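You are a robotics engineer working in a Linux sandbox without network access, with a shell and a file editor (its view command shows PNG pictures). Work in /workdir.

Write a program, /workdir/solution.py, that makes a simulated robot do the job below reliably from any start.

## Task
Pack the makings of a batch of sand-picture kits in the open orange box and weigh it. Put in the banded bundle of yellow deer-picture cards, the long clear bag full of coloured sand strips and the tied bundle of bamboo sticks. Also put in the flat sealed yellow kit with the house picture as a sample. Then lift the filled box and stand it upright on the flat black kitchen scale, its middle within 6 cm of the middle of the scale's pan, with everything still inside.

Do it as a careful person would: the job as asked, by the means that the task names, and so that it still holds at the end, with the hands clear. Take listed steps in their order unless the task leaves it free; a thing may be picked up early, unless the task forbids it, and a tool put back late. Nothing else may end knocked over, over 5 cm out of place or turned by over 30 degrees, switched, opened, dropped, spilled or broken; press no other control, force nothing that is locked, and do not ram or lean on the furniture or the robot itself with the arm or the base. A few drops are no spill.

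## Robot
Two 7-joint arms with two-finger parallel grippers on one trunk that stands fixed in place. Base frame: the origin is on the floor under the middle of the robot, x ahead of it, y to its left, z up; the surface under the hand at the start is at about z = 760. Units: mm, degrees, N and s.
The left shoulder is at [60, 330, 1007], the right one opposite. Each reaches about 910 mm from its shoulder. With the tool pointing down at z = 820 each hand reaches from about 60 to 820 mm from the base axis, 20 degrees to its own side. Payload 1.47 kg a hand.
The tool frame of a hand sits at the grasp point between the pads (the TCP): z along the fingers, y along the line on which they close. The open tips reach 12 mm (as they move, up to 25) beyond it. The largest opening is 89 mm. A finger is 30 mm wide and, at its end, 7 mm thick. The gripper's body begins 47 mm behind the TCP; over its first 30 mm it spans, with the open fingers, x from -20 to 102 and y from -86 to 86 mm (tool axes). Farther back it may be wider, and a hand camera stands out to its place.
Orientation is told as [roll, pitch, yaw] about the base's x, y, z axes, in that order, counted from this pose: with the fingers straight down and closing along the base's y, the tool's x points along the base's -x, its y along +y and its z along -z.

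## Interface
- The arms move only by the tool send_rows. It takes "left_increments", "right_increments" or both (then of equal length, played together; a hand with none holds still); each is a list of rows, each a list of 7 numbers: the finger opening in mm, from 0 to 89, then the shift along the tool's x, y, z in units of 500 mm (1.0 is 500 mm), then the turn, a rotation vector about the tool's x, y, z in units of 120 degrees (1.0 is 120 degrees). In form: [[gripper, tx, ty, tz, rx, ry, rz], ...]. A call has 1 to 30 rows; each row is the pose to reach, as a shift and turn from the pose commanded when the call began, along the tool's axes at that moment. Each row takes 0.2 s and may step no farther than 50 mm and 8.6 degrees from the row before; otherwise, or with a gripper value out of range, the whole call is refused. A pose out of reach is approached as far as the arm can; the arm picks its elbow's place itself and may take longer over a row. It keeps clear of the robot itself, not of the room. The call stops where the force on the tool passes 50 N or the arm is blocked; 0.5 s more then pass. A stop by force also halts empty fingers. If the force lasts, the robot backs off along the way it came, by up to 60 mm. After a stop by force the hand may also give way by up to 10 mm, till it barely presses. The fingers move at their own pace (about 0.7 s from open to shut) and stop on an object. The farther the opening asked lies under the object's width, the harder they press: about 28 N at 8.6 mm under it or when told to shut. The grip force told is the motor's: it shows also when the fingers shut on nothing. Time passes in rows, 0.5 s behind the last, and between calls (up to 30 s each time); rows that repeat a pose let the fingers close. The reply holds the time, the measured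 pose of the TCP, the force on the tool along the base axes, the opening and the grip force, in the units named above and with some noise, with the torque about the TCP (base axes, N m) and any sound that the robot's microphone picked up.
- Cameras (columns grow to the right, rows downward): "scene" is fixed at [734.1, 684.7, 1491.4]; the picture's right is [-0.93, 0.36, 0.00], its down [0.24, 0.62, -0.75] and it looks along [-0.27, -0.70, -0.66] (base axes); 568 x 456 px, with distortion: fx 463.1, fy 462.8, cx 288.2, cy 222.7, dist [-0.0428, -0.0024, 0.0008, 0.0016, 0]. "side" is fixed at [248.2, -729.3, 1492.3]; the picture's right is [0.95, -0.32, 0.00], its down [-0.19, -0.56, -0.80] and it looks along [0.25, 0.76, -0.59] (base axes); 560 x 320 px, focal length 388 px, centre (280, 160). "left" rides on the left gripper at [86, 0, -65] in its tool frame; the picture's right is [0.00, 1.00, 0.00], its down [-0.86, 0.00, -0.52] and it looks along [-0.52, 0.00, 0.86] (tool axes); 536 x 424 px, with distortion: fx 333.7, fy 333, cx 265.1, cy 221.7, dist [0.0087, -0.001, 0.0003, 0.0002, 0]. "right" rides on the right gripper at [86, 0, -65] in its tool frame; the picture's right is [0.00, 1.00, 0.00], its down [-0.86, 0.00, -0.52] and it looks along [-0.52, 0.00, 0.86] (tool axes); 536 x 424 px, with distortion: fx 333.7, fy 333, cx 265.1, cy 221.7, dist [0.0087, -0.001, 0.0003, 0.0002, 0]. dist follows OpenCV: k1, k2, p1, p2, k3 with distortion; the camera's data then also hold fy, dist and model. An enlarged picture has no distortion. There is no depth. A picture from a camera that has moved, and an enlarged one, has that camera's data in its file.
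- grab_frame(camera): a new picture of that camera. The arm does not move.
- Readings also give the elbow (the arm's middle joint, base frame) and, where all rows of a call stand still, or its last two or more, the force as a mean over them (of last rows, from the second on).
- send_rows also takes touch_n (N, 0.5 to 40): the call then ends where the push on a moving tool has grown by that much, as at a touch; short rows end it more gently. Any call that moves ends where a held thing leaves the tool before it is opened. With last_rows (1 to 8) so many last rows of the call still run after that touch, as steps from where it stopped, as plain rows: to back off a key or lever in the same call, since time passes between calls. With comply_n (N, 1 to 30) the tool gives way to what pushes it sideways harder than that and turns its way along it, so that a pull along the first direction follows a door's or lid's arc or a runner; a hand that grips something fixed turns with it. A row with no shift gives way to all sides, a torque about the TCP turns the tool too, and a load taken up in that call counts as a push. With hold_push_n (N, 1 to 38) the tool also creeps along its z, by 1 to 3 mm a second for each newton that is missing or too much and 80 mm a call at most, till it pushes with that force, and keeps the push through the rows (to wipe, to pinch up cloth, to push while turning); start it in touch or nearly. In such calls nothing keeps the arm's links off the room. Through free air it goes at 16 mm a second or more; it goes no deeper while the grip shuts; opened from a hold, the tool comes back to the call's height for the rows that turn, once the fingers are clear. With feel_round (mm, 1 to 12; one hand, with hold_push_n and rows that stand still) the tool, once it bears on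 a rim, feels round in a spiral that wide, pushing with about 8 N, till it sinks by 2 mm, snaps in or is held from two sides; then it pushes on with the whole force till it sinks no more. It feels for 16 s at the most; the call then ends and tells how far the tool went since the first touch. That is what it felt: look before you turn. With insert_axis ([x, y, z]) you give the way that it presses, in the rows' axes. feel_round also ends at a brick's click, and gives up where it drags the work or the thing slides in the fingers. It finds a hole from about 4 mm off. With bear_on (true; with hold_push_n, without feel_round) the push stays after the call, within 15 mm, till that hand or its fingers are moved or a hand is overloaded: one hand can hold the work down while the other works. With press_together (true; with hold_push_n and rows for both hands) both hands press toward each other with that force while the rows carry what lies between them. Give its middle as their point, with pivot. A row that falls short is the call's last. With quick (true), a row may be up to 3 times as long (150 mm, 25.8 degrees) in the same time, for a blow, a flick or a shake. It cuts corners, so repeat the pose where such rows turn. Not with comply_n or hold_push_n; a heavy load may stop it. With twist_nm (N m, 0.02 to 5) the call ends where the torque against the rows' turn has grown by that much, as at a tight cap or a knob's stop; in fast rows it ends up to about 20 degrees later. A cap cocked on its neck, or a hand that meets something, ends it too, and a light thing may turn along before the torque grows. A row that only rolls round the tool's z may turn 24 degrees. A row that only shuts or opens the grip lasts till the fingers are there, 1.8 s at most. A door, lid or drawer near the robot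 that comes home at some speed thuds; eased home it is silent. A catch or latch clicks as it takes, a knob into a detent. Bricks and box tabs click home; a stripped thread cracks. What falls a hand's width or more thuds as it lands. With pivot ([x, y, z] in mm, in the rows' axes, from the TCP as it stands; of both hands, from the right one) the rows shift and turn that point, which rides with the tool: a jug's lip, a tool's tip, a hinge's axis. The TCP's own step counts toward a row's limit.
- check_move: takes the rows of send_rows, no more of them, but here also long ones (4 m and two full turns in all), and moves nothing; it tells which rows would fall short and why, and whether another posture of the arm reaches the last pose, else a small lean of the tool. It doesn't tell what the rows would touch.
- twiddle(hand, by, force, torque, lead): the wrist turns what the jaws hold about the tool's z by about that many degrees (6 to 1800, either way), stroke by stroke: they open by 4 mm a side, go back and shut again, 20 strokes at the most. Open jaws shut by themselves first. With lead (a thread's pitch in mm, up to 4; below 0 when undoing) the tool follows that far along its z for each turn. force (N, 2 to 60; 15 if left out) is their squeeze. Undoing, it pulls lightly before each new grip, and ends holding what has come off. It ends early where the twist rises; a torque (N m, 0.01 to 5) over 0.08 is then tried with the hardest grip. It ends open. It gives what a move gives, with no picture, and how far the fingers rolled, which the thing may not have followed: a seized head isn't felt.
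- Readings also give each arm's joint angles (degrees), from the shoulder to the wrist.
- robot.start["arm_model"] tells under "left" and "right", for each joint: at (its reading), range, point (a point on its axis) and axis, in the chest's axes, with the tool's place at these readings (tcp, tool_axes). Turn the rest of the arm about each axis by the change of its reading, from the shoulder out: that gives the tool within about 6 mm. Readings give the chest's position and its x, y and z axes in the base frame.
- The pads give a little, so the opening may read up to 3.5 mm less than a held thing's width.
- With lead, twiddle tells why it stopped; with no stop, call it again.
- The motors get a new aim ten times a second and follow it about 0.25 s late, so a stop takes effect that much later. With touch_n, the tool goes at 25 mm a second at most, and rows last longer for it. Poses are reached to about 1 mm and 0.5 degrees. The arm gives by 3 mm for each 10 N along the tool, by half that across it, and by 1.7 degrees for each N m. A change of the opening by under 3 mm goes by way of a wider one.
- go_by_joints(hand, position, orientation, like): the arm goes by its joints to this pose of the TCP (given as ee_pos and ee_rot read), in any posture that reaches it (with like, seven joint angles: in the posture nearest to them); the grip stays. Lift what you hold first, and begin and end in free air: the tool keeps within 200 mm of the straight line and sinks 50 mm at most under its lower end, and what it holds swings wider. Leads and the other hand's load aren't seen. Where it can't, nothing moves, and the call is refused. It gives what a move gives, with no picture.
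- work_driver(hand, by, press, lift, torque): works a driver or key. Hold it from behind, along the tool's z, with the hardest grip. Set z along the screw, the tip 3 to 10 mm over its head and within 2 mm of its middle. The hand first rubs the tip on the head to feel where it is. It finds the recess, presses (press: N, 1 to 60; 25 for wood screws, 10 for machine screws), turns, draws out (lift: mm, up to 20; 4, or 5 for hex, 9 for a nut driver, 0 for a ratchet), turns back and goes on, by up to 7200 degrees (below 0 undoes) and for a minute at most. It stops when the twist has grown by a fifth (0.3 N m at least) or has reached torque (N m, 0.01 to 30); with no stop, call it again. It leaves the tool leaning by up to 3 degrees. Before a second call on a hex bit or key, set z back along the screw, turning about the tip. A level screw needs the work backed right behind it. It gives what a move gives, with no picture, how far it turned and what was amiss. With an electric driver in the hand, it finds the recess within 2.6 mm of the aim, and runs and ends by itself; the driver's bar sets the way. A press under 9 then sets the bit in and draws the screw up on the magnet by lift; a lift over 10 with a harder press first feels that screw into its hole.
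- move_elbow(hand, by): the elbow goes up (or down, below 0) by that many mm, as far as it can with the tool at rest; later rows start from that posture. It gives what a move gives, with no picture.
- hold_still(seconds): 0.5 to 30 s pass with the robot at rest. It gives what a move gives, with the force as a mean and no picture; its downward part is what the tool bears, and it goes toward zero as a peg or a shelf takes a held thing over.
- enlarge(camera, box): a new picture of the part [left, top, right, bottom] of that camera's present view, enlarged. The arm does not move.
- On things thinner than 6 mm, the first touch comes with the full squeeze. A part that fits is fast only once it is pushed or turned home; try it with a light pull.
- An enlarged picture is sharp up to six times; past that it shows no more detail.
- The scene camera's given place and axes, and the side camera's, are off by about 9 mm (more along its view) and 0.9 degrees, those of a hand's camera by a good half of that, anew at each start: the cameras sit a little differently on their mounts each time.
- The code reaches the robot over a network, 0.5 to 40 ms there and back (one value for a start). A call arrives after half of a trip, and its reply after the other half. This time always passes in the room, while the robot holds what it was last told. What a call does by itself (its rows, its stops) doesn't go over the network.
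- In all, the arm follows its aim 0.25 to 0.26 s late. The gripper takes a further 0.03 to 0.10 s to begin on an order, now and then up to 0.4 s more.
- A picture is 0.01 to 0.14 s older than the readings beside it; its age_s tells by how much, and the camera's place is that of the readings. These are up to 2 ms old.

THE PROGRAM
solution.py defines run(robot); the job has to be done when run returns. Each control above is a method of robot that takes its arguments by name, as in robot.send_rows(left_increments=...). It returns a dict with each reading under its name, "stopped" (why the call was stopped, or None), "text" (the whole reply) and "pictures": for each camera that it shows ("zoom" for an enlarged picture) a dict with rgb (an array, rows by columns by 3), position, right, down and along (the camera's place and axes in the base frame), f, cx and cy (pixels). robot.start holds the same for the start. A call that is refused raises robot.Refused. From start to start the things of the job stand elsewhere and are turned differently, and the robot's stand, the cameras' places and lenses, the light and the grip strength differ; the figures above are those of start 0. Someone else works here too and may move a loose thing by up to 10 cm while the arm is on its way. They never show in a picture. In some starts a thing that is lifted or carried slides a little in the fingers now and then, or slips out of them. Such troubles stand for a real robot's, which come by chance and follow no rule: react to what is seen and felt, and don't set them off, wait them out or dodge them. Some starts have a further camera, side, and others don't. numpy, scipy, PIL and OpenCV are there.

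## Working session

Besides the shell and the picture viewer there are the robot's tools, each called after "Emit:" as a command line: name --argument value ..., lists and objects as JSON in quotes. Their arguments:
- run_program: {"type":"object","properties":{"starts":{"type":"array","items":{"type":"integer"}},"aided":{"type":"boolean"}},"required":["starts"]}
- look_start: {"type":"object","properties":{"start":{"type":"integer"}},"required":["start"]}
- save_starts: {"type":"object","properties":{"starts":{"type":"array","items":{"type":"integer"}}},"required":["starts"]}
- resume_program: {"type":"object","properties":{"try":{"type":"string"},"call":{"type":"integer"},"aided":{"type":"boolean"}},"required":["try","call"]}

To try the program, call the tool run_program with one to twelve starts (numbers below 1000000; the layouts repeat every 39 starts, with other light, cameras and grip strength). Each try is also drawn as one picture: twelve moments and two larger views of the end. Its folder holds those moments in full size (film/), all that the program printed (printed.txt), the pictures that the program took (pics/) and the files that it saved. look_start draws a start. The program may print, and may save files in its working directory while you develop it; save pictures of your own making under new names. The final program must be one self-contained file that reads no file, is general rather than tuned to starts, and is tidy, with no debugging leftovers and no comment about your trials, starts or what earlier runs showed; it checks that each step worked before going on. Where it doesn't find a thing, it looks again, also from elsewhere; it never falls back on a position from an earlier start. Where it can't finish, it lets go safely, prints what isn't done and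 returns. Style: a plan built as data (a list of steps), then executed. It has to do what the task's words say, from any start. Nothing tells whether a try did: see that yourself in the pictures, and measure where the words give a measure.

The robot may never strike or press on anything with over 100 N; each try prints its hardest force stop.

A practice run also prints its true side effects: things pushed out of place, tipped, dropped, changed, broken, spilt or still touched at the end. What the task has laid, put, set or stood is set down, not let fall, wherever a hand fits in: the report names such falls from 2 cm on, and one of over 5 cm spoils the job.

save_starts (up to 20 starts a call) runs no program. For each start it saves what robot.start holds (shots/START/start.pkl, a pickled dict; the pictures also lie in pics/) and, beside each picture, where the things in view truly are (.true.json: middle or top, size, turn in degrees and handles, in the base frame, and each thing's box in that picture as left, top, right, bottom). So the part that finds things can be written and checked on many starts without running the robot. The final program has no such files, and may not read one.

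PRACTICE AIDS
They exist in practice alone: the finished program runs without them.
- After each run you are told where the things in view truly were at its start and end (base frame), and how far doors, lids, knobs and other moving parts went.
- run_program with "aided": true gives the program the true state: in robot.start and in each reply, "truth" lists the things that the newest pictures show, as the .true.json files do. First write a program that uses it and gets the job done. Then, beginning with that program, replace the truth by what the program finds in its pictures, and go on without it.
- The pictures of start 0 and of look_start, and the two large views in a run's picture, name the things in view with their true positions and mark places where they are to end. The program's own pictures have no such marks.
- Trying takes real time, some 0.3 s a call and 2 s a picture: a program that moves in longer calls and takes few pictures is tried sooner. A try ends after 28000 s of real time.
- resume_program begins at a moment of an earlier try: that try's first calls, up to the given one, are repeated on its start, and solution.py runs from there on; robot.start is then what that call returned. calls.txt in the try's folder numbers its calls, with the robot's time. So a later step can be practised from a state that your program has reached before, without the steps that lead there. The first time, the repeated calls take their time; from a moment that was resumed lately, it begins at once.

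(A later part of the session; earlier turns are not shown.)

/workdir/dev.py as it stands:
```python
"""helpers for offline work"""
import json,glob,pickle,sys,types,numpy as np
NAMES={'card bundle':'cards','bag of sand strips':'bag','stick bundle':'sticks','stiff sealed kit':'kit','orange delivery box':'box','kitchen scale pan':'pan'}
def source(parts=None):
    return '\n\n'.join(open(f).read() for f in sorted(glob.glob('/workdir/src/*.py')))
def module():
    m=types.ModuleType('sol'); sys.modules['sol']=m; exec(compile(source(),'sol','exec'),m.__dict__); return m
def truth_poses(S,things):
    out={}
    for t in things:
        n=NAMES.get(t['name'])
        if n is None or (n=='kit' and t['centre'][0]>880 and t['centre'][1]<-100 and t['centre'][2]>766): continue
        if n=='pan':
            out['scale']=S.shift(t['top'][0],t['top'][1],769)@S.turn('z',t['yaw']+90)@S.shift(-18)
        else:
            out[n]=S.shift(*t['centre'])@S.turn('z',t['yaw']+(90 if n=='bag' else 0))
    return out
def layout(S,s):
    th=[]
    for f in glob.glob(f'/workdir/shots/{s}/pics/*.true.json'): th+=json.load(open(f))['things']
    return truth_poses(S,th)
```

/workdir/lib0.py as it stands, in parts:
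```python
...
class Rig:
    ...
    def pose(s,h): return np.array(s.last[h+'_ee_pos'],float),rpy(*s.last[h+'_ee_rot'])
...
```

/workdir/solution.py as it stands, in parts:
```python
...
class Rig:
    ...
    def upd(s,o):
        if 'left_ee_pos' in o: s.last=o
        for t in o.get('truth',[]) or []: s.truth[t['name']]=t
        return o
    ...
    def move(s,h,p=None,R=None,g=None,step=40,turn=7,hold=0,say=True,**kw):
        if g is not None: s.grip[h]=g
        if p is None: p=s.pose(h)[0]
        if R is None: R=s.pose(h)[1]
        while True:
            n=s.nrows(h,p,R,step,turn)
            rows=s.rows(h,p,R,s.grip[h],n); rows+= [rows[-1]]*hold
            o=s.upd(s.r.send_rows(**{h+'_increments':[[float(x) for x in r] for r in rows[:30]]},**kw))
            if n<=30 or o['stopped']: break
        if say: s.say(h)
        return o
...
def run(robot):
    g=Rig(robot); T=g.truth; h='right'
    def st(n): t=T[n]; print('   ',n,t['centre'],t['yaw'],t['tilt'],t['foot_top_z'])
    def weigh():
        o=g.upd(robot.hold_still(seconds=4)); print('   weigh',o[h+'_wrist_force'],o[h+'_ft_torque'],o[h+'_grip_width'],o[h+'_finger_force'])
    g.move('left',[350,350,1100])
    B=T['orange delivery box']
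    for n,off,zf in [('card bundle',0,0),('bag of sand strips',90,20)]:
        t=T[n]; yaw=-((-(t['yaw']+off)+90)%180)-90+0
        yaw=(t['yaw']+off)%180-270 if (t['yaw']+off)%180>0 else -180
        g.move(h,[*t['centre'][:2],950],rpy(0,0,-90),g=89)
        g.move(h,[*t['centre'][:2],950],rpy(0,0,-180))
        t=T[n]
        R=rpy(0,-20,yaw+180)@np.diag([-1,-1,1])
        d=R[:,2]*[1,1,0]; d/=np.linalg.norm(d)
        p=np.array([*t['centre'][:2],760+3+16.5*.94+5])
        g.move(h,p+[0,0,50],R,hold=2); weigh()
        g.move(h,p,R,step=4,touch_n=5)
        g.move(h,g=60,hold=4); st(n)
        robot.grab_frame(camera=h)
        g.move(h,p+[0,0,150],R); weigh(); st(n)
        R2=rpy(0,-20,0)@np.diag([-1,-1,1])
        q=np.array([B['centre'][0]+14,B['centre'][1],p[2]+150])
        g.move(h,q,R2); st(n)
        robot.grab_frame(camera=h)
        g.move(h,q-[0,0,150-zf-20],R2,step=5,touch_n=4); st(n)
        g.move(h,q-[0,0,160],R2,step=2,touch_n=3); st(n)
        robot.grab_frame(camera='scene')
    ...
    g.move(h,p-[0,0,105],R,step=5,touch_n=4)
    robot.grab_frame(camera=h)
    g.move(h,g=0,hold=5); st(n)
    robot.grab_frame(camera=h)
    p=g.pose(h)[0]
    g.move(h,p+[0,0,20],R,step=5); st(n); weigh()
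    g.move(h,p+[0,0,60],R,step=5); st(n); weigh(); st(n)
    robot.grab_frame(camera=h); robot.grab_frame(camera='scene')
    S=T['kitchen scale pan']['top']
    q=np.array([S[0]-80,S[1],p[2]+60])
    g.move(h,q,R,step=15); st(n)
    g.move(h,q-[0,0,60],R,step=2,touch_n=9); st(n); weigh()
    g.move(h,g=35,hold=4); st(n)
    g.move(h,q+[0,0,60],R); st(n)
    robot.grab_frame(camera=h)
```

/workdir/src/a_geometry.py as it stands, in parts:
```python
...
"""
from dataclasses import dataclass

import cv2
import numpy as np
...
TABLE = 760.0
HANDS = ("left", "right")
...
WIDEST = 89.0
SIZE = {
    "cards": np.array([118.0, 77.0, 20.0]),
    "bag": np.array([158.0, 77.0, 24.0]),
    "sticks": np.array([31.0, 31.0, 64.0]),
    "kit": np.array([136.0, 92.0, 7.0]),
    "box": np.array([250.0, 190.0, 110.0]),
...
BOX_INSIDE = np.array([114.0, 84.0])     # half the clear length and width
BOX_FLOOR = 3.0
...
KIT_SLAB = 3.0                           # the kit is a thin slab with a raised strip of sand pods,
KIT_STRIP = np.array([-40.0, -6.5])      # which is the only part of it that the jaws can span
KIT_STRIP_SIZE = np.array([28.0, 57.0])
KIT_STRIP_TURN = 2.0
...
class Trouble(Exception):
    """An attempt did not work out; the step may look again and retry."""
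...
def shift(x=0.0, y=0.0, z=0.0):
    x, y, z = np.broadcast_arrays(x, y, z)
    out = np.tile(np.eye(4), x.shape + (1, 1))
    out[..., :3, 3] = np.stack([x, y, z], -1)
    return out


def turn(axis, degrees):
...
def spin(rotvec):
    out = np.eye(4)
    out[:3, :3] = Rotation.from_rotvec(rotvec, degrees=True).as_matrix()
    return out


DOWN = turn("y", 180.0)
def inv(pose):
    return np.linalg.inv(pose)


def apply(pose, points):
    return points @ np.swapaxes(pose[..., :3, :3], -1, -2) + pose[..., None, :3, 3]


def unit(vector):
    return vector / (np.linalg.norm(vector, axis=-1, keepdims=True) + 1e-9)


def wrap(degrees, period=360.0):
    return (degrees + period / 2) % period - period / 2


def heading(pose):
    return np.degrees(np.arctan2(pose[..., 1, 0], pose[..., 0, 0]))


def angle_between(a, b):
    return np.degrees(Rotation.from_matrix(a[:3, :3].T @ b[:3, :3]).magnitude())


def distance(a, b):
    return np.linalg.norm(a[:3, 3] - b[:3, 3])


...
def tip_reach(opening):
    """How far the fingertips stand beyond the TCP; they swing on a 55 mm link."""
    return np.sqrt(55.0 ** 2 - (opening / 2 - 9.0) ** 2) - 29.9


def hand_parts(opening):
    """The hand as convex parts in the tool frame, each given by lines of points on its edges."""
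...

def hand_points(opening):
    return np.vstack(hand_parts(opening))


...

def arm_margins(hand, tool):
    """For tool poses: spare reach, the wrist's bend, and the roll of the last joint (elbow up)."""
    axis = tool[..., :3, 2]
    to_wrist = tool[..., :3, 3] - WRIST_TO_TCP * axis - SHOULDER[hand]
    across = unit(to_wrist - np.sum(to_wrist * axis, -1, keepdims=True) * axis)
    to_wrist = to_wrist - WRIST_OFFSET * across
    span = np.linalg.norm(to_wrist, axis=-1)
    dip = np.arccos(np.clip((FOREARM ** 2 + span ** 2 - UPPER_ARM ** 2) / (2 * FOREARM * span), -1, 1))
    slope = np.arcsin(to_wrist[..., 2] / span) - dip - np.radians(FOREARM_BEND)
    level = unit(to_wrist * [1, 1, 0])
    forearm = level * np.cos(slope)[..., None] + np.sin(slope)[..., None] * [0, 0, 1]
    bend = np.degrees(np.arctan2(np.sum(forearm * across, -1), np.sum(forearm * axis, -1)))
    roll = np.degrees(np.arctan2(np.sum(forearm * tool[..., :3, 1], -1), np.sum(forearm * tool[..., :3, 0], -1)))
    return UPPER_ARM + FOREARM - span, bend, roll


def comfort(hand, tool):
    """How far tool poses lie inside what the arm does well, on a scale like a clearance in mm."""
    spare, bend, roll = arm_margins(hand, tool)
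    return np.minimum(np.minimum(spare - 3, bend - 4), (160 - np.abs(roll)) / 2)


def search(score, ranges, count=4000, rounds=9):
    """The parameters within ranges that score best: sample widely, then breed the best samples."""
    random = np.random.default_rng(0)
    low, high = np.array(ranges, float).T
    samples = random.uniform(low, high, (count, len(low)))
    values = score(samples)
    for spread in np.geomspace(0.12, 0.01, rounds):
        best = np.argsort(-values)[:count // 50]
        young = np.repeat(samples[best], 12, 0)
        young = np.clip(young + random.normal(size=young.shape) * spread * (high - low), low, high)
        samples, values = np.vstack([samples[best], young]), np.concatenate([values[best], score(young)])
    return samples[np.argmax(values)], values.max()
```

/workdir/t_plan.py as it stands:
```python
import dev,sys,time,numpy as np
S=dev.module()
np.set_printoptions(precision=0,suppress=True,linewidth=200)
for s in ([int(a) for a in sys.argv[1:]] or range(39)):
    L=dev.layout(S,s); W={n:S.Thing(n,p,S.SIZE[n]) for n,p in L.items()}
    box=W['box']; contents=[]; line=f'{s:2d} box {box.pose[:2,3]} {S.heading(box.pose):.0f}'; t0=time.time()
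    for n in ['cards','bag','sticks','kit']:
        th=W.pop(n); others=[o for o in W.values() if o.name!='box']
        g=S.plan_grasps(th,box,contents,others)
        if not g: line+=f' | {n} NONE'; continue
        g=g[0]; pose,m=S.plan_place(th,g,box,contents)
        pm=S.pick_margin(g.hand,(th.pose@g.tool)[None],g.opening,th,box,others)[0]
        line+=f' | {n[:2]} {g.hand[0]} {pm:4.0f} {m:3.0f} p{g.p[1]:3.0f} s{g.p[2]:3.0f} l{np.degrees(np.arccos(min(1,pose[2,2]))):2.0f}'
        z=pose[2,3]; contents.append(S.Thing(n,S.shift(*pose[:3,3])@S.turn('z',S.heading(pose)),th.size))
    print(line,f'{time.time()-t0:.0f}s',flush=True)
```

```bash
cd /workdir; kill -- -$(cat /tmp/bash_jobs.1000/9b36ffe6dbc5/pid) 2>/dev/null; python3 - <<'E'
p='src/a_geometry.py'; s=open(p).read()
a=s.index('def hand_points'); b=s.index('def arm_margins')
s=s[:a]+'''@lru_cache(maxsize=None)
def hand_points(opening):
    return np.vstack(hand_parts(opening))


def coordinates(poses, points, frame):
    """x, y and z in the given frame of points that ride on poses; each has a row for every pose."""
    relative = (inv(frame) @ poses).astype(np.float32)
    points = np.vstack([points.T, np.ones(len(points))]).astype(np.float32)
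    return (relative[..., i, :] @ points for i in range(3))


def block_gap(poses, points, block, size):
    """Least distance from the points on each pose to a block; below 0 where they are in it."""
    x, y, z = (np.abs(c) - float(half) for c, half in zip(coordinates(poses, points, block), size / 2))
    outside = np.sqrt(np.maximum(x, 0) ** 2 + np.maximum(y, 0) ** 2 + np.maximum(z, 0) ** 2)
    return (outside + np.minimum(np.maximum(np.maximum(x, y), z), 0)).min(-1)


def wall_gap(poses, points, box):
    """Least distance from the points on each pose to the walls and rim, seen from inside the box."""
    x, y, z = coordinates(poses, points, box)
    inside = np.minimum(float(BOX_INSIDE[0]) - np.abs(x), float(BOX_INSIDE[1]) - np.abs(y))
    return np.maximum(inside, z - float(SIZE["box"][2] / 2)).min(-1)


'''+s[b:]
s=s.replace('from dataclasses import dataclass\n','from dataclasses import dataclass\nfrom functools import lru_cache\n')
s=s.replace('count=4000, rounds=9','count=3000, rounds=8')
open(p,'w').write(s)
E
cat > src/b_planning.py <<'E'
# ---------------------------------------------------------------- planning grasps and places

AMPLE = 10.0                             # a clearance beyond which more is worth little
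CARRY = TABLE + SIZE["box"][2] + 25.0    # underside of a thing on its way over the rim


@dataclass
class Thing:
    """A thing as it lies: a level pose at its middle, and its length, width and height that way."""
    name: str
    pose: np.ndarray
    size: np.ndarray

    @property
    def top(self):
        return self.pose[2, 3] + self.size[2] / 2

    @property
    def bottom(self):
        return self.pose[2, 3] - self.size[2] / 2

    @property
    def round(self):
        return self.size[0] == self.size[1]

    @property
    def outline(self):
        if not self.round:
            return outline(self.size)
        ring = apply(turn("z", np.arange(0, 360, 30)), np.array([[0.5, 0, -0.5], [0.5, 0, 0.5]]) * self.size)
        return ring.reshape(-1, 3)

    def lies_in(self, box):
        return np.all(np.abs((inv(box.pose) @ self.pose)[:2, 3]) < BOX_INSIDE)


@dataclass
class Grasp:
    hand: str
    tool: np.ndarray     # the tool's pose in the thing's frame
    width: float         # what the jaws close on
    margin: float = 0.0  # least clearance in taking the thing up and laying it down
    score: float = 0.0

    @property
    def opening(self):
        return min(WIDEST, self.width + 20)

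    @property
    def release(self):
        return min(WIDEST, self.width + 8)


def grasp_family(thing, flip):
    """The ways to hold a thing from above: width, parameter ranges and a map from those to tool poses.

    The parameters are the turn round the thing, the pitch, the shift along it and the grip's depth.
    """
    if thing.name == "kit":
        width = KIT_STRIP_SIZE[1]
        height = KIT_SLAB + tip_reach(width) - thing.size[2] / 2
        tool = shift(*KIT_STRIP, height) @ turn("z", KIT_STRIP_TURN + flip) @ DOWN
        return width, [(0, 0)] * 4, lambda p: np.tile(tool, (len(p), 1, 1))
    width, deepest = thing.size[1], min(38.0, thing.size[2] - 3.0)

    def tools(p):
        pitch = np.radians(p[:, 1])
        height = thing.size[2] / 2 - p[:, 3] + tip_reach(width - 3) * np.cos(pitch) + 16 * np.abs(np.sin(pitch))
        return turn("z", flip + p[:, 0]) @ shift(p[:, 2] + 10 * np.sin(pitch), 0, height) @ turn("y", p[:, 1]) @ DOWN

    swing, along = (90.0, 0.0) if thing.round else (0.0, thing.size[0] * 0.22)
    return width, [(-swing, swing), (-40, 40), (-along, along), (min(24.0, deepest), deepest)], tools


def raised(tool, underside):
    """Tool poses lifted so far that a thing with its underside at this height clears the rim."""
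    return shift(z=CARRY - underside) @ tool


def arm_margin(hand, tool, underside):
    return np.minimum(comfort(hand, tool), comfort(hand, raised(tool, underside)) + 8)


def pick_margin(hand, tool, opening, thing, box, others):
    """Least clearance of the open hand at these tool poses, and of the arm to its limits."""
    points = hand_points(opening)
    margin = wall_gap(tool, points, box.pose) if thing.lies_in(box) else block_gap(tool, points, box.pose, box.size)
    for other in others:
        if distance(other.pose, thing.pose) < 250:
            margin = np.minimum(margin, block_gap(tool, points, other.pose, other.size) + 4)
    return np.minimum(margin + 2, arm_margin(hand, tool, thing.bottom))


def place_ranges(thing):
    """A place is given by x, y and turn in the box, and by a slight lean for where reach is short."""
    lean = 0.0 if thing.round else 12.0
    return [(-half, half) for half in (*BOX_INSIDE, 180.0, lean, lean)]


def place_poses(p, thing, box, base):
    """Poses in the box with the thing's lowest corner on the base, or on the floor if there is none."""
    lean = turn("x", p[:, 3]) @ turn("y", p[:, 4])
    height = np.abs(lean[:, 2, :3]) @ thing.size / 2
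    level = base.top if base else box.bottom + BOX_FLOOR
    return box.pose @ shift(p[:, 0], p[:, 1], level + height - box.pose[2, 3]) @ turn("z", p[:, 2]) @ lean


def place_score(grasp, p, thing, box, contents, base):
    """Least clearance when laying the thing down this way, and a small reward for doing it neatly."""
    poses = place_poses(p, thing, box, base)
    tool, points, body = poses @ grasp.tool, hand_points(grasp.release), thing.outline
    level = base.top if base else box.bottom
    margin = np.minimum(wall_gap(tool, points, box.pose), wall_gap(poses, body, box.pose))
    room, neat = np.full(len(p), 30.0), -1.0 * np.hypot(p[:, 3], p[:, 4])
    for other in contents:
        if other is base:
            off = np.abs((inv(other.pose) @ poses)[:, :2, 3])
            margin = np.minimum(margin, (other.size[:2] / 2 - off).min(-1) - 10)
            neat = neat + 0.1 * (level - TABLE)
        elif other.top > level - 2:
            room = np.minimum(room, block_gap(poses, body, other.pose, other.size * [1, 1, 30]))
            if not thing.round:
                room = np.minimum(room, block_gap(other.pose, other.outline, poses, thing.size * [1, 1, 30]))
            margin = np.minimum(margin, block_gap(tool, points, other.pose, other.size) + 3)
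    margin = np.minimum(np.minimum(margin, room + 2), arm_margin(grasp.hand, tool, level))
    if not thing.round:
        neat = neat - 0.03 * np.hypot(p[:, 0], p[:, 1])
    return margin, neat + 0.05 * room


def worth(margin):
    return np.minimum(margin, AMPLE) + 0.1 * np.clip(margin - AMPLE, 0, 15) + np.minimum(margin - 6, 0)


def bases_for(thing, contents):
    """What a thing may be laid on: the floor, and for a flat thing also the flat things already in."""
    flat = [c for c in contents if c.size[1] > 60 and c.name != "kit"]
    return [None] + (flat if thing.size[2] < 35 else [])


def plan_grasps(thing, box, contents, others):
    """Grasps, best first, with which the thing can both be taken up and be laid in the box."""
    found = []
    for hand in HANDS:
        for flip in (0.0, 180.0):
            width, ranges, tools = grasp_family(thing, flip)

            def pick(p):
                grasp = Grasp(hand, tools(p), width)
                return pick_margin(hand, thing.pose @ grasp.tool, grasp.opening, thing, box, others)

            def parts(p, base):
                margin, neat = place_score(Grasp(hand, tools(p), width), p[:, 4:], thing, box, contents, base)
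                return np.minimum(margin, pick(p)), neat - 0.04 * np.abs(p[:, 1:3]).sum(-1) + 0.15 * p[:, 3]

            if search(pick, ranges, 300, 3)[1] < -5:
                continue
            for base in bases_for(thing, contents):
                p, score, margin = best_of(lambda p: parts(p, base), ranges + place_ranges(thing))
                found.append(Grasp(hand, tools(p[None])[0], width, margin, score))
                found[-1].p = p
    return sorted(found, key=lambda grasp: -grasp.score)


def best_of(parts, ranges):
    """Search for a good clearance together with a reward: the parameters, their score and clearance."""
    def score(p):
        margin, reward = parts(p)
        return worth(margin) + reward

    p, value = search(score, ranges)
    return p, value, parts(p[None])[0][0]


def plan_place(thing, grasp, box, contents):
    """Where in the box to lay a held thing: its pose and the least clearance."""
    found = []
    for base in bases_for(thing, contents):
        p, score, margin = best_of(lambda p: place_score(grasp, p, thing, box, contents, base), place_ranges(thing))
        found.append((score, place_poses(p[None], thing, box, base)[0], margin))
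    return max(found, key=lambda place: place[0])[1:]
E
sed -i 's/s{g.p\[2\]:3.0f}/s{g.p[2]:3.0f} d{g.p[3]:2.0f}/' t_plan.py
export OMP_NUM_THREADS=1; python3 t_plan.py $(seq 0 19) > v/p1.txt & python3 t_plan.py $(seq 20 38) > v/p2.txt; wait; cat v/p1.txt v/p2.txt
```

```text
 0 box [711.  66.] -8 | ca l   28  13 p 16 s-16 d17 l 0 | ba l   23   7 p  2 s  2 d21 l 0 | st l   17   9 p 28 s  0 d38 l 0 | ki l   26  16 p  0 s  0 d 0 l 0 2s
 1 box [790.  40.] -90 | ca r   77   3 p-38 s  6 d17 l 0 | ba r   11   5 p 38 s-33 d21 l 1 | st l   18   8 p  8 s  0 d32 l 0 | ki l   29  10 p  0 s  0 d 0 l13 2s
 2 box [739. -39.] -74 | ca l   13  11 p 25 s-17 d17 l 0 | ba r   13   8 p 18 s-23 d21 l 0 | st l   18   6 p -3 s  0 d24 l 0 | ki r   22  12 p  0 s  0 d 0 l 0 3s
 3 box [740.  40.] -90 | ca r   21  12 p 19 s -9 d17 l 0 | ba l   31   8 p 15 s-16 d21 l 1 | st l   20   7 p-33 s  0 d37 l 0 | ki l   26  11 p  0 s  0 d 0 l 1 2s
 4 box [690. -10.] -90 | ca r   15  11 p  6 s  1 d17 l 0 | ba r   25   8 p  6 s -8 d21 l 1 | st l   13  10 p -4 s  0 d38 l 0 | ki r   33  13 p  0 s  0 d 0 l 0 2s
 5 box [755.  -5.] -89 | ca r   12  14 p 19 s-16 d17 l 0 | bag NONE | st l   19  15 p 35 s  0 d37 l 0 | ki l   26  11 p  0 s  0 d 0 l 6 1s
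 6 box [740.  40.] -90 | ca l   15  12 p 13 s-12 d17 l 0 | ba l   19   8 p 14 s-15 d21 l 0 | st l   15  12 p 31 s  0 d38 l 0 | ki l   16  10 p  0 s  0 d 0 l 1 3s
 7 box [695.  14.] -75 | ca r   10  10 p 11 s  1 d17 l 0 | ba r   26   7 p -6 s  9 d21 l 1 | st l   25  10 p 27 s  0 d34 l 0 | ki l   26  14 p  0 s  0 d 0 l 0 2s
 8 box [741. -36.] 77 | ca l   32  10 p 20 s-16 d17 l 0 | ba r   22   8 p 13 s-20 d21 l 0 | st l   21   9 p 39 s  0 d38 l 0 | ki r   41  10 p  0 s  0 d 0 l 0 3s
 9 box [690. -10.] -90 | ca r   14  10 p  6 s -4 d17 l 0 | ba l    6  10 p 19 s 35 d21 l 6 | st r    9   7 p-37 s  0 d37 l 0 | ki r   36  17 p  0 s  0 d 0 l 0 3s
10 box [693. 103.] -91 | ca l   10  12 p 12 s -0 d17 l 0 | ba l   34   8 p -0 s  0 d21 l 0 | st l   43   7 p-17 s  0 d27 l 0 | ki l   26  14 p  0 s  0 d 0 l 0 2s
11 box [690. -10.] -90 | ca r   17  13 p 14 s-11 d17 l 0 | ba r   24   8 p  3 s -5 d21 l 1 | st l    7   7 p 30 s  0 d36 l 0 | ki l   26  13 p  0 s  0 d 0 l 0 2s
12 box [653. 119.] 2 | ca r   13  11 p 11 s -6 d17 l 0 | ba l   20   8 p -3 s  5 d21 l 1 | st l   11  11 p 17 s  0 d32 l 0 | ki l   25  11 p  0 s  0 d 0 l 0 2s
13 box [790.  40.] -90 | ca l   34  10 p 24 s-24 d17 l 0 | ba l   12   6 p 30 s-28 d21 l 0 | st l   36   8 p 20 s  0 d26 l 0 | ki l   35  10 p  0 s  0 d 0 l 7 2s
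14 box [665.  35.] -28 | ca r   18  13 p 17 s -9 d17 l 0 | ba l    9   8 p 10 s-14 d21 l 1 | st l   12   8 p-30 s  0 d36 l 0 | ki l   25  15 p  0 s  0 d 0 l 0 2s
15 box [752.  70.] 4 | ca r    6  11 p 20 s-17 d17 l 0 | ba l    7   8 p 20 s-26 d21 l 0 | st l   22  16 p 32 s  0 d38 l 0 | ki l   23  13 p  0 s  0 d 0 l 0 2s
16 box [690.  40.] -90 | ca r   13  13 p 13 s -8 d17 l 0 | ba l    8   9 p  2 s -4 d21 l 1 | st l   19   8 p 30 s  0 d38 l 0 | ki r   39  15 p  0 s  0 d 0 l 0 2s
17 box [648. -61.] -93 | ca r   16  13 p 17 s -8 d17 l 0 | ba r   29   8 p  4 s -5 d21 l 0 | st l   12   7 p 33 s  0 d38 l 0 | ki l   24  16 p  0 s  0 d 0 l 0 2s
18 box [738. 127.] 82 | ca l   42  11 p  7 s  1 d17 l 0 | ba l   19   8 p 15 s-18 d21 l 1 | st l   10   8 p-30 s  0 d32 l 0 | ki l   25  14 p  0 s  0 d 0 l 0 2s
19 box [689.  40.] -83 | ca r   19  11 p 10 s  1 d17 l 0 | ba l   16   8 p -3 s  5 d21 l 0 | st l   17  15 p 27 s  0 d38 l 0 | ki r   48  13 p  0 s  0 d 0 l 0 2s
20 box [712. -20.] 171 | ca r   12  10 p  7 s -9 d17 l 0 | ba r   19   7 p  7 s -4 d21 l 0 | st l   14  13 p 33 s  0 d38 l 0 | ki r   16  14 p  0 s  0 d 0 l 0 3s
21 box [723.  25.] 84 | ca l   11  11 p 11 s -2 d17 l 0 | ba l    8   8 p 18 s-25 d21 l 0 | st l   33  12 p 28 s  0 d37 l 0 | ki l   27   7 p  0 s  0 d 0 l 1 2s
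22 box [671.  96.] 161 | ca l   32  10 p  6 s  3 d17 l 0 | ba l   17   7 p  3 s  3 d21 l 0 | st l   19  11 p 18 s  0 d38 l 0 | ki l   22  14 p  0 s  0 d 0 l 0 2s
23 box [738. 144.] -93 | ca l   25  13 p 16 s -7 d17 l 0 | ba l   31   7 p -3 s 11 d21 l 1 | st l   29   8 p 34 s  0 d37 l 0 | ki l   28  14 p  0 s  0 d 0 l 0 2s
24 box [757.  96.] -4 | ca l   11  11 p 13 s -0 d17 l 0 | ba l   26   7 p  2 s  0 d21 l 1 | st l   32  14 p 39 s  0 d38 l 0 | ki l   33  13 p  0 s  0 d 0 l 0 2s
25 box [729.  56.] -175 | ca l   23  13 p 16 s -9 d17 l 0 | ba l   49   8 p-17 s 19 d21 l 0 | st l   15   6 p-30 s  0 d38 l 0 | ki l   29  12 p  0 s  0 d 0 l 0 2s
26 box [656.  47.] -8 | ca r   21  12 p 13 s -4 d17 l 0 | ba l    9   7 p  4 s  1 d21 l 1 | st l   30  11 p 11 s  0 d36 l 0 | ki l   18  10 p  0 s  0 d 0 l 0 2s
27 box [790.  40.] -90 | ca l   18  10 p 27 s-19 d17 l 0 | ba l   66   6 p-29 s 25 d21 l 2 | st l   10  11 p 37 s  0 d34 l 0 | ki l   33  10 p  0 s  0 d 0 l11 2s
28 box [740.  40.] -90 | ca r   10  11 p 15 s-12 d17 l 0 | ba l   27   8 p 28 s-35 d21 l 0 | st l   24  15 p 33 s  0 d36 l 0 | ki l   28   9 p  0 s  0 d 0 l 3 2s
29 box [727.  18.] 111 | ca l   20  13 p 18 s-14 d17 l 0 | ba r   28   8 p-26 s 33 d21 l 0 | st l   19   8 p 29 s  0 d36 l 0 | ki l   25  12 p  0 s  0 d 0 l 0 2s
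30 box [705. -42.] 99 | ca l   31  11 p 10 s  3 d17 l 0 | ba r   10   7 p -1 s  6 d21 l 0 | st l   15  11 p 30 s  0 d38 l 0 | ki r   41  12 p  0 s  0 d 0 l 0 2s
31 box [683. 117.] -86 | ca l   32  11 p  6 s  2 d17 l 0 | ba l    7   8 p 11 s 12 d21 l 3 | st l   14  10 p-22 s  0 d24 l 0 | ki l   26  16 p  0 s  0 d 0 l 0 2s
32 box [790. -10.] -90 | ca r   11  10 p 28 s-22 d17 l 0 | ba r    7   6 p 34 s-32 d21 l 0 | st l   38   9 p 17 s  0 d24 l 0 | ki l    7   7 p  0 s  0 d 0 l17 2s
33 box [706.   0.] -90 | ca r   13  12 p 12 s  1 d17 l 0 | ba r   16   8 p 15 s-22 d21 l 0 | st l   31  14 p 26 s  0 d38 l 0 | ki l   32  15 p  0 s  0 d 0 l 0 2s
34 box [685.   2.] 90 | ca r   12  11 p  9 s -1 d17 l 0 | ba r   24   8 p -1 s  2 d21 l 1 | st l   23   8 p-25 s  0 d36 l 0 | ki l   29  14 p  0 s  0 d 0 l 0 3s
35 box [790.  40.] -90 | ca l   27  10 p 25 s-21 d17 l 0 | ba l   26   7 p-34 s 35 d21 l 0 | st l   12  11 p 37 s  0 d36 l 0 | ki l   35  10 p  0 s  0 d 0 l12 2s
36 box [695.  85.] -7 | ca r   10  13 p 20 s-14 d17 l 0 | ba l   35   8 p  0 s -0 d21 l 0 | st l   14  13 p 23 s  0 d38 l 0 | ki l   28  16 p  0 s  0 d 0 l 0 2s
37 box [690.  40.] -90 | ca l   12  10 p  5 s -1 d17 l 0 | ba l   27   7 p -2 s  7 d21 l 0 | st l   15  11 p -6 s  0 d35 l 0 | ki r   28  12 p  0 s  0 d 0 l 0 2s
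38 box [807. -52.] -96 | ca r   29   9 p-33 s 24 d17 l 1 | ba r   69   7 p-36 s 35 d21 l 1 | st r   35   9 p 40 s  0 d33 l 0 | ki l   24   0 p  0 s  0 d 0 l17 2s
```

```bash
cd /workdir; cat > src/c_motion.py <<'E'
# ---------------------------------------------------------------- moving the arms

SAFE = TABLE + 165.0     # at this height of the TCP an empty hand clears everything on the table


def split(tool):
    """A tool's orientation as a twist about the vertical, then a tilt (rotation vector) from straight down."""
    upright = tool @ DOWN
    x, y, z, w = Rotation.from_matrix(upright[:3, :3]).as_quat()
    twist = np.degrees(2 * np.arctan2(z, w))
    return twist, Rotation.from_matrix((turn("z", -twist) @ upright)[:3, :3]).as_rotvec(degrees=True)


def bearing(hand, tool):
    x, y, _ = tool[:3, 3] - SHOULDER[hand]
    return np.degrees(np.arctan2(y, x))


def eased(count):
    """Fractions of a way, with a gentle start and end; no step is longer than 1 / count."""
    steps = np.array([0.3, 0.7] + [1.0] * max(count - 2, 0) + [0.7, 0.3])
    return np.cumsum(steps) / steps.sum()


def straight(start, end, step):
    """Poses along the straight way between two poses that differ little in orientation."""
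    rotvec = Rotation.from_matrix(end[:3, :3] @ start[:3, :3].T).as_rotvec(degrees=True)
    count = int(np.ceil(max(distance(start, end) / step, np.linalg.norm(rotvec) / 5)))
    poses = []
    for share in eased(count):
        pose = spin(rotvec * share) @ start
        pose[:3, 3] = start[:3, 3] + share * (end[:3, 3] - start[:3, 3])
        poses.append(pose)
    return poses


def sweep(hand, start, end, step=40.0, swing=6.5, roll=None):
    """Poses along a way through free air that turns the wrist the way round that its last joint allows."""
    (twist0, tilt0), (twist1, tilt1) = split(start), split(end)
    middle0 = bearing(hand, start) + (0.0 if roll is None else SIDE[hand] * roll) + 180
    middle1 = bearing(hand, end) + 180
    twist0, twist1 = middle0 + wrap(twist0 - middle0), middle1 + wrap(twist1 - middle1)
    swung = np.hypot(twist1 - twist0, np.linalg.norm(tilt1 - tilt0))
    poses = []
    for share in eased(int(np.ceil(max(distance(start, end) / step, swung / swing)))):
        pose = turn("z", twist0 + share * (twist1 - twist0)) @ spin(tilt0 + share * (tilt1 - tilt0)) @ DOWN
        pose[:3, 3] = start[:3, 3] + share * (end[:3, 3] - start[:3, 3])
        short = np.clip(15 - arm_margins(hand, pose)[0], 0, 400 * min(share, 1 - share))
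        pose[:3, 3] -= short * unit((pose[:3, 3] - SHOULDER[hand]) * [1, 1, 0])
        poses.append(pose)
    return poses


def within_steps(start, poses):
    """The same way, with poses put in wherever a step would be too long for one row."""
    out = []
    for pose in poses:
        if distance(start, pose) > 46 or angle_between(start, pose) > 8:
            out += straight(start, pose, 40)
        else:
            out.append(pose)
        start = pose
    return out


class Arms:
    """Moves in the base frame, on top of the robot's rows."""

    def __init__(self, robot):
        self.robot = robot
        self.readings = dict(robot.start)
        self.jaws = {hand: WIDEST for hand in HANDS}

    def pose(self, hand):
        roll, pitch, yaw = self.readings[hand + "_ee_rot"]
        return shift(*self.readings[hand + "_ee_pos"]) @ turn("z", yaw) @ turn("y", pitch) @ turn("x", roll) @ DOWN

    def width(self, hand):
        return self.readings[hand + "_grip_width"]

    def squeezes(self, hand):
        return self.readings[hand + "_finger_force"] > 8 and self.width(hand) > 3

    def rows(self, hand, poses):
        steps = inv(self.pose(hand)) @ np.array(poses)
        turns = Rotation.from_matrix(steps[:, :3, :3]).as_rotvec(degrees=True)
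        rows = np.column_stack([np.full(len(steps), self.jaws[hand]), steps[:, :3, 3] / 500, turns / 120])
        return {hand + "_increments": rows.tolist()}

    def send(self, **arguments):
        reply = self.robot.send_rows(**arguments)
        self.readings.update(reply)
        return reply["stopped"]

    def follow(self, hand, poses, **options):
        """Run through poses; gives the reason if the robot stopped on the way."""
        while poses:
            here = self.pose(hand)
            poses = within_steps(here, poses)
            count = next((i for i, pose in enumerate(poses) if i == 30 or angle_between(here, pose) > 170), len(poses))
            stopped = self.send(**self.rows(hand, poses[:count]), **options)
            if stopped:
                return stopped
            poses = poses[count:]
        return None

    def run(self, hand, poses, **options):
        """Run through poses, all the way."""
        stopped = self.follow(hand, poses, **options)
        if stopped:
            raise Trouble(f"the {hand} arm {stopped}")
        if distance(self.pose(hand), poses[-1]) > 8 or angle_between(self.pose(hand), poses[-1]) > 5:
            raise Trouble(f"the {hand} arm fell short")

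    def way(self, hand, goal, height=SAFE, **pace):
        """From here to a pose in free air: straight up to the given height if need be, then across."""
        here = self.pose(hand)
        above = shift(z=max(0.0, height - here[2, 3])) @ here
        rise = straight(here, above, 30) if distance(here, above) > 3 else []
        return rise + sweep(hand, above, goal, roll=self.readings[hand + "_joint angles"][6], **pace)

    def can_follow(self, hand, poses):
        picked = np.unique(np.linspace(0, len(poses) - 1, 30).round().astype(int))
        try:
            reply = self.robot.check_move(**self.rows(hand, [poses[i] for i in picked]))
        except self.robot.Refused:
            return False
        return "would fall short" not in reply["text"]

    def go(self, hand, goal):
        if distance(self.pose(hand), goal) > 3 or angle_between(self.pose(hand), goal) > 2:
            self.run(hand, self.way(hand, goal))

    def feel(self, hand, goal, force, step=5.0):
        """Move straight towards a pose and stop at a touch; tells whether there was one."""
        return self.follow(hand, straight(self.pose(hand), goal, step), touch_n=force)

    def grip(self, hand, opening):
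        self.jaws[hand] = float(np.clip(opening, 0, WIDEST))
        return self.send(**{hand + "_increments": [[self.jaws[hand], 0, 0, 0, 0, 0, 0]] * 4})
E
cat > src/d_vision.py <<'E'
# ---------------------------------------------------------------- seeing

CAMERA_AT = np.array([86.0, 0.0, -65.0])
CAMERA_SLANT = 31.2


def view_pose(hand, target, reach, twist=None, slant=0.0, towards=0.0):
    """A tool pose whose camera sees a point from this far, as near as may be to the wished direction.

    The view is slanted from the vertical by slant, towards the compass direction towards.
    """
    wished = slant * np.array([np.cos(np.radians(towards)), np.sin(np.radians(towards))])
    aim = inv(shift(*CAMERA_AT) @ turn("y", -CAMERA_SLANT + 7) @ shift(z=reach))

    def tools(p):
        lean = turn("y", -p[:, 0]) @ turn("x", p[:, 1])
        return shift(*target) @ lean @ turn("z", p[:, 2]) @ DOWN @ aim

    def score(p):
        tool = tools(p)
        margin = np.minimum(comfort(hand, tool), tool[:, 2, 3] - SAFE + 20)
        tilt = np.degrees(np.arccos(np.clip(-tool[:, 2, 2], -1, 1)))
        value = np.minimum(margin, 20) - 0.2 * np.linalg.norm(p[:, :2] - wished, axis=-1) - 0.3 * np.maximum(tilt - 32, 0)
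        return value if twist is None else value - 0.05 * np.abs(wrap(p[:, 2] - twist))

    return tools(search(score, [(-60, 60), (-60, 60), (-180, 180)], 1500, 6)[0][None])[0]
E
cat > src/e_job.py <<'E'
# ---------------------------------------------------------------- the job

ITEMS = ("cards", "bag", "sticks", "kit")


def other_hand(hand):
    return HANDS[1 - HANDS.index(hand)]


def plan_box_grasps(box, goal, contents, others):
    found = []
    for hand in HANDS:
        for wall in (0, 180):
            for flip in (0, 180):
                for way_round in (0, 180):
                    def tools(p):
                        return (turn("z", wall) @ shift(p[:, 0], SIZE["box"][1] / 2 - BOX_LIP / 2, SIZE["box"][2] / 2 - 12)
                                @ turn("z", flip) @ turn("y", p[:, 1]) @ DOWN)
                    end = goal @ turn("z", way_round)

                    def parts(p):
                        tool = box.pose @ tools(p)
                        margin = np.minimum(comfort(hand, tool), comfort(hand, end @ tools(p)))
                        margin = np.minimum(margin, comfort(hand, shift(z=70) @ tool) + 5)
                        margin = np.minimum(margin, comfort(hand, shift(z=70) @ end @ tools(p)) + 5)
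                        for other in others + contents:
                            margin = np.minimum(margin, block_gap(tool, hand_points(34.0), other.pose, other.size) + 4)
                        return margin, -0.1 * np.abs(p).sum(-1) - 0.02 * abs(wrap(heading(end) - heading(box.pose)))
                    p, score, margin = best_of(parts, [(-40, 40), (-30, 30)], 300)
                    found.append((Grasp(hand, tools(p[None])[0], BOX_LIP, margin, score), end))
    return sorted(found, key=lambda g: -g[0].score)


class Job:
    def __init__(self, robot):
        self.robot = robot
        self.arms = Arms(robot)
        self.things = {}
        self.packed = []

    def look(self, hand, name):
        raise NotImplementedError

    def inspect(self, hand, name, reach, twist=None):
        self.arms.go(hand, view_pose(hand, self.things[name].pose[:3, 3], reach, twist))
        return self.look(hand, name)

    def watch_post(self, hand):
        target = self.things["box"].pose[:3, 3]
        return view_pose(hand, target, 580, None, 48, -SIDE[hand] * 62)

    def contents(self):
        return [self.things[name] for name in self.packed]

    def around(self, thing):
        return [t for t in self.things.values() if t.name not in (thing.name, "box")]

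    def survey(self, _):
        for hand in HANDS:
            s = SIDE[hand]
            self.arms.go(other_hand(hand), shift(330, -s * 480, 1080) @ turn("z", -s * 60) @ DOWN)
            for x, y, reach, twist, slant, towards in [(620, 130, 560, 50, 10, 0), (480, 150, 420, 130, 10, 0), (480, 150, 420, 215, 10, 0), (560, 200, 480, 290, 10, 0)]:
                self.arms.go(hand, view_pose(hand, (x, s * y, TABLE), reach, s * twist, slant, towards))
                self.look(hand, None)

    def pack(self, name):
        arms = self.arms
        thing, box = self.things[name], self.things["box"]
        grasps = plan_grasps(thing, box, self.contents(), self.around(thing))
        if not grasps or grasps[0].margin < 0:
            raise Trouble("no grasp")
        hand = grasps[0].hand
        arms.go(other_hand(hand), self.watch_post(other_hand(hand)))
        thing = self.inspect(hand, name, 310, split(thing.pose @ grasps[0].tool)[0])
        if thing.lies_in(box):
            self.packed.append(name)
            return
        box = self.look(other_hand(hand), "box")
        for grasp in plan_grasps(thing, box, self.contents(), self.around(thing)):
            if grasp.hand != hand or grasp.margin < 0:
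                continue
            tool = thing.pose @ grasp.tool
            top = raised(tool, thing.bottom)
            place = plan_place(thing, grasp, box, self.contents())[0] @ grasp.tool
            over = shift(z=top[2, 3] - place[2, 3]) @ place
            whole = arms.way(hand, top) + straight(top, tool, 60) + straight(tool, top, 60) + sweep(hand, top, over) + straight(over, place, 60)
            if arms.can_follow(hand, whole):
                break
            print("  refused by check", grasp.p.round())
        else:
            raise Trouble("no grasp")
        print("  grasp", hand, grasp.p.round(), round(float(grasp.margin), 1))
        self.take(thing, grasp)
        self.lay_in(thing, grasp)
        self.packed.append(name)
        self.inspect(hand, "box", 420)

    def take(self, thing, grasp):
        arms, hand = self.arms, grasp.hand
        tool = thing.pose @ grasp.tool
        arms.jaws[hand] = grasp.opening
        top, hover = raised(tool, thing.bottom), shift(z=min(thing.size[2], 38) + 20) @ tool
        arms.run(hand, arms.way(hand, top) + straight(top, hover, 25))
        seen = self.look(hand, thing.name)
        if distance(seen.pose, thing.pose) > 4:
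            raise Trouble("it moved")
        if thing.name == "kit":
            lift = tip_reach(grasp.width) - tip_reach(grasp.opening)
            arms.feel(hand, shift(z=4) @ tool, 3)
            touched = arms.feel(hand, shift(z=-lift - 5) @ tool, 2.5, 1.0)
            if not touched or abs(arms.pose(hand)[2, 3] + lift - tool[2, 3]) > 2.5:
                raise Trouble("the fingertips did not land on the kit")
            tool = shift(z=arms.pose(hand)[2, 3] + lift - tool[2, 3]) @ tool
            arms.run(hand, [tool] * 2)
        else:
            arms.feel(hand, tool, 3)
            if arms.pose(hand)[2, 3] > tool[2, 3] + 4:
                raise Trouble("the fingers met something")
        self.look(hand, None)
        arms.grip(hand, grasp.width - 16)
        if not arms.squeezes(hand) or abs(arms.width(hand) - grasp.width + 2) > 5:
            raise Trouble("missed")
        arms.run(hand, straight(arms.pose(hand), raised(tool, thing.bottom), 18))
        self.look(hand, None)

    def lay_in(self, thing, grasp):
        arms, hand = self.arms, grasp.hand
        for _ in range(5):
            box = self.things["box"]
            pose, margin = plan_place(thing, grasp, box, self.contents())
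            place = pose @ grasp.tool
            over = shift(z=CARRY + np.abs(pose[2, :3]) @ thing.size / 2 - pose[2, 3]) @ place
            arms.run(hand, arms.way(hand, over, 0, step=28, swing=5.5))
            self.look(hand, None)
            if distance(self.look(other_hand(hand), "box").pose, box.pose) > 3:
                continue
            arms.feel(hand, shift(z=8) @ place, 3)
            if arms.pose(hand)[2, 3] < place[2, 3] + 11:
                arms.feel(hand, shift(z=-6) @ place, 2.5, 2)
            print("  placed at", round(arms.pose(hand)[2, 3] - place[2, 3], 1), "margin", round(float(margin), 1))
            self.look(other_hand(hand), None)
            if arms.pose(hand)[2, 3] < place[2, 3] + 12:
                break
            arms.run(hand, straight(arms.pose(hand), over, 18))
            self.look(other_hand(hand), "box")
        else:
            raise Trouble("cannot lay it in")
        arms.grip(hand, grasp.release)
        self.things[thing.name] = Thing(thing.name, shift(*pose[:3, 3]) @ turn("z", heading(pose)), thing.size)
        arms.run(hand, straight(arms.pose(hand), over, 14))

    def weigh(self, _):
        arms = self.arms
        arms.go("left", shift(330, 480, 1080) @ turn("z", 60) @ DOWN)
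        scale = self.inspect("right", "scale", 400)
        box = self.inspect("right", "box", 420)
        goal = scale.pose @ shift(PAN_OFFSET + 10, 0, (scale.size[2] + box.size[2]) / 2) @ turn("z", 90)
        grasp, end = plan_box_grasps(box, goal, self.contents(), [])[0]
        hand = grasp.hand
        print("  box grasp", hand, grasp.margin, grasp.tool[:3, 3])
        arms.go(other_hand(hand), self.watch_post(other_hand(hand)))
        tool = box.pose @ grasp.tool
        arms.jaws[hand] = 34.0
        arms.run(hand, arms.way(hand, shift(z=70) @ tool))
        self.look(hand, None)
        if distance(self.look(other_hand(hand), "box").pose, box.pose) > 4:
            raise Trouble("it moved")
        if arms.feel(hand, tool, 3):
            raise Trouble("the fingers met something")
        arms.grip(hand, 0)
        top = shift(z=70) @ tool
        arms.run(hand, straight(arms.pose(hand), top, 8))
        self.look(other_hand(hand), None)
        arms.run(hand, sweep(hand, top, shift(z=52) @ end @ grasp.tool, 20, 4))
        self.look(other_hand(hand), None)
        arms.feel(hand, shift(z=-5) @ end @ grasp.tool, 7, 2.5)
        arms.grip(hand, 34)
        arms.run(hand, straight(arms.pose(hand), shift(z=80) @ arms.pose(hand), 14))
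        self.inspect(hand, "scale", 480)

    def recover(self):
        arms = self.arms
        for hand in HANDS:
            if arms.pose(hand)[2, 3] < SAFE:
                if arms.squeezes(hand):
                    print("  still holding!")
                    arms.grip(hand, arms.width(hand) + 10)
                arms.follow(hand, straight(arms.pose(hand), shift(z=SAFE - arms.pose(hand)[2, 3]) @ arms.pose(hand), 20))
        self.look("left", None)


def run(robot):
    job = Job(robot)
    for action, name, words in PLAN:
        print(words)
        for attempt in range(3):
            try:
                getattr(job, action)(name)
                break
            except Trouble as trouble:
                print("  trouble:", trouble)
                job.recover()
E
python3 - <<'E'
p='/workdir/src/b_planning.py'; s=open(p).read()
s=s.replace('def best_of(parts, ranges):','def best_of(parts, ranges, count=3000):').replace('p, value = search(score, ranges)','p, value = search(score, ranges, count)')
open(p,'w').write(s)
E
cat > devlog.py <<'E'

# ================= development harness =================
import pickle as _pk
_NAMES={'card bundle':'cards','bag of sand strips':'bag','stick bundle':'sticks','stiff sealed kit':'kit','orange delivery box':'box','kitchen scale pan':'scale'}
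class _Spy:
    def __init__(s,robot):
        s._r=robot; s.start=robot.start; s.Refused=robot.Refused; s.T={}; s.log=open('log.txt','w'); s.n=0; s.last=dict(robot.start); s.shots=[]; s._upd(robot.start)
    def _upd(s,o):
        ch=[]
        seen=set()
        for t in o.get('truth') or []:
            n=_NAMES.get(t['name'])
            if not n or (n=='kit' and t['centre'][0]>870 and t['centre'][1]<-80 and t['yaw']==0 and t['centre'][2]==768): continue
            v=(t.get('centre') or t.get('top'),t['yaw'],t.get('tilt',0),t.get('foot_top_z'))
            old=s.T.get(n)
            if old is None or np.abs(np.array(old[0])-v[0]).max()>1.5 or abs(wrap(old[1]-v[1]))>1.5 or abs(old[2]-v[2])>1.5:
                ch.append(f"{n}{[int(x) for x in v[0]]}y{v[1]:.0f}t{v[2]}".replace(' ',''))
            s.T[n]=v
        return ch
    def __getattr__(s,name):
        def f(**kw):
            o=getattr(s._r,name)(**kw); s.n+=1
            ch=s._upd(o)
            if 'left_ee_pos' in o: s.last.update(o)
            hs=[h for h in HANDS if h+'_increments' in kw or kw.get('hand')==h]
            line=f"{s.n} {name[:5]} "
            if name in('send_rows','go_by_joints'):
                for h in hs:
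                    line+=f"t{o['t']} {h[0]} n{len(kw.get(h+'_increments',[]))} {'touch ' if 'touch_n' in kw else ''}{o[h+'_ee_pos']} {o[h+'_ee_rot']} F{o[h+'_wrist_force']} w{o[h+'_grip_width']} f{o[h+'_finger_force']} q{[int(q) for q in o[h+'_joint angles']]}".replace(', ',',')
                if o['stopped']: line+=' STOP '+o['stopped'][:75]
                extra=[l for l in o['text'].split('\n') if not l.startswith(('t:','left_','right_','chest','stopped','left joints','right joints'))]
                if extra: line+=' | '+' | '.join(extra)[:200]
            elif name=='check_move': line+=o['text'][:200]
            elif name in('grab_frame','enlarge'):
                line+=kw['camera']
                s.shots.append(dict(n=s.n,cam=kw['camera'],truth=dict(s.T),read={k:v for k,v in s.last.items() if k.startswith(('left_','right_'))},step=getattr(s,'step',None)))
                _pk.dump(s.shots,open('shots.pkl','wb'))
            s.log.write(line+(' >> '+' '.join(ch) if ch else '')+'\n'); s.log.flush()
            return o
        return f
    def thing(s,n):
        c,yaw,tilt,_=s.T[n]
        if n=='scale': return Thing(n,shift(c[0],c[1],769)@turn('z',yaw+90)@shift(-18),SIZE[n])
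        return Thing(n,shift(*c)@turn('z',yaw+(90 if n=='bag' else 0)),SIZE[n])
_print=print
_spy=[None]
def print(*a,**k):
    _print(*a,**k)
    if _spy[0]: _spy[0].log.write('# '+' '.join(str(x) for x in a)+'\n'); _spy[0].log.flush()
_run=run
def run(robot):
    _spy[0]=_Spy(robot); _run(_spy[0])
E
cat > devaid.py <<'E'
def _look(self,hand,name):
    self.robot.grab_frame(camera=hand)
    for n in self.robot.T:
        if n not in self.packed: self.things[n]=self.robot.thing(n)
    return self.things.get(name)
Job.look=_look
E
cat > build.sh <<'E'
#!/bin/bash
cd /workdir; python3 -c "import dev; print(dev.source(),end='')" > solution.py
for f in "$@"; do cat $f >> solution.py; done
python3 -m py_compile solution.py && wc -l solution.py
E
chmod +x build.sh; ./build.sh devlog.py devaid.py
```

```text
829 solution.py
```

Emit:
run_program --starts '[9]' --aided true

```text
start 9: the program crashed; ended at 6 s after 3 calls; force stops 0; side effects: none; picture: runs/008_start9/film.png
truly, at the start (base frame, mm): card bundle middle [384.0, -275.0, 770.0], turned -174.0 degrees; orange delivery box middle [690.0, -10.0, 815.0], turned -90.0 degrees; bag of sand strips middle [525.0, 77.0, 772.0], turned -3.0 degrees; stick bundle middle [635.0, 258.0, 792.0], turned 63.0 degrees; stiff sealed kit middle [344.0, 141.0, 764.0], turned 108.0 degrees; kitchen scale pan top [668.0, -290.0, 778.0], turned -90.0 degrees
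truly, at the end (base frame, mm): card bundle middle [384.0, -275.0, 770.0], turned -174.0 degrees; orange delivery box middle [690.0, -10.0, 815.0], turned -90.0 degrees; bag of sand strips middle [525.0, 77.0, 772.0], turned -3.0 degrees; stick bundle middle [635.0, 258.0, 792.0], turned 63.0 degrees; stiff sealed kit middle [344.0, 141.0, 764.0], turned 108.0 degrees; kitchen scale pan top [668.0, -290.0, 778.0], turned -90.0 degrees; kitchen scale tare button middle [564.0, -345.0, 779.0], slid to -0.0 (shut 0.0, open 2.0)
truly, parts that move: kitchen scale tare button slides from 0 (shut) to 2 (open) mm: -0 at the start, -0 to -0 on the way, -0 at the end
find the things
Traceback (most recent call last):
  File "solution.py", line 823, in run
    _spy[0]=_Spy(robot); _run(_spy[0])
                         ~~~~^^^^^^^^^
  File "solution.py", line 767, in run
    getattr(job, action)(name)
    ~~~~~~~~~~~~~~~~~~~~^^^^^^
  File "solution.py", line 633, in survey
    self.look(hand, None)
    ~~~~~~~~~^^^^^^^^^^^^
  File "solution.py", line 825, in _look
    self.robot.grab_frame(camera=hand)
    ~~~~~~~~~~~~~~~~~~~~~^^^^^^^^^^^^^
  File "solution.py", line 808, in f
    _pk.dump(s.shots,open('shots.pkl','wb'))
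    ~~~~~~~~^^^^^^^^^^^^^^^^^^^^^^^^^^^^^^^^
AttributeError: Can't get local object '_Spy.__getattr__.<locals>.f'
```

```bash
cd /workdir; R=$(ls -d runs/* | tail -1); cut -c1-210 $R/log.txt | grep -v "grab_ [a-z]*$"
```

```text
# find the things
1 send_ t2.9 r n12 [329.3,-479.5,1080.4] [0.2,0.3,-59.9] F[1.1,0.4,-0.4] w88.8 f0.0 q[33,-48,-39,126,-28,94,-117]
2 send_ t5.7 l n11 [553.9,169.1,1220.9] [-9.4,16.1,48.5] F[0.6,0.3,0.1] w88.9 f0.1 q[30,20,-35,52,32,112,-121]
```

```bash
cd /workdir; sed -i "s/,step=getattr(s,'step',None)//" devlog.py; ./build.sh devlog.py devaid.py
```

```text
829 solution.py
```

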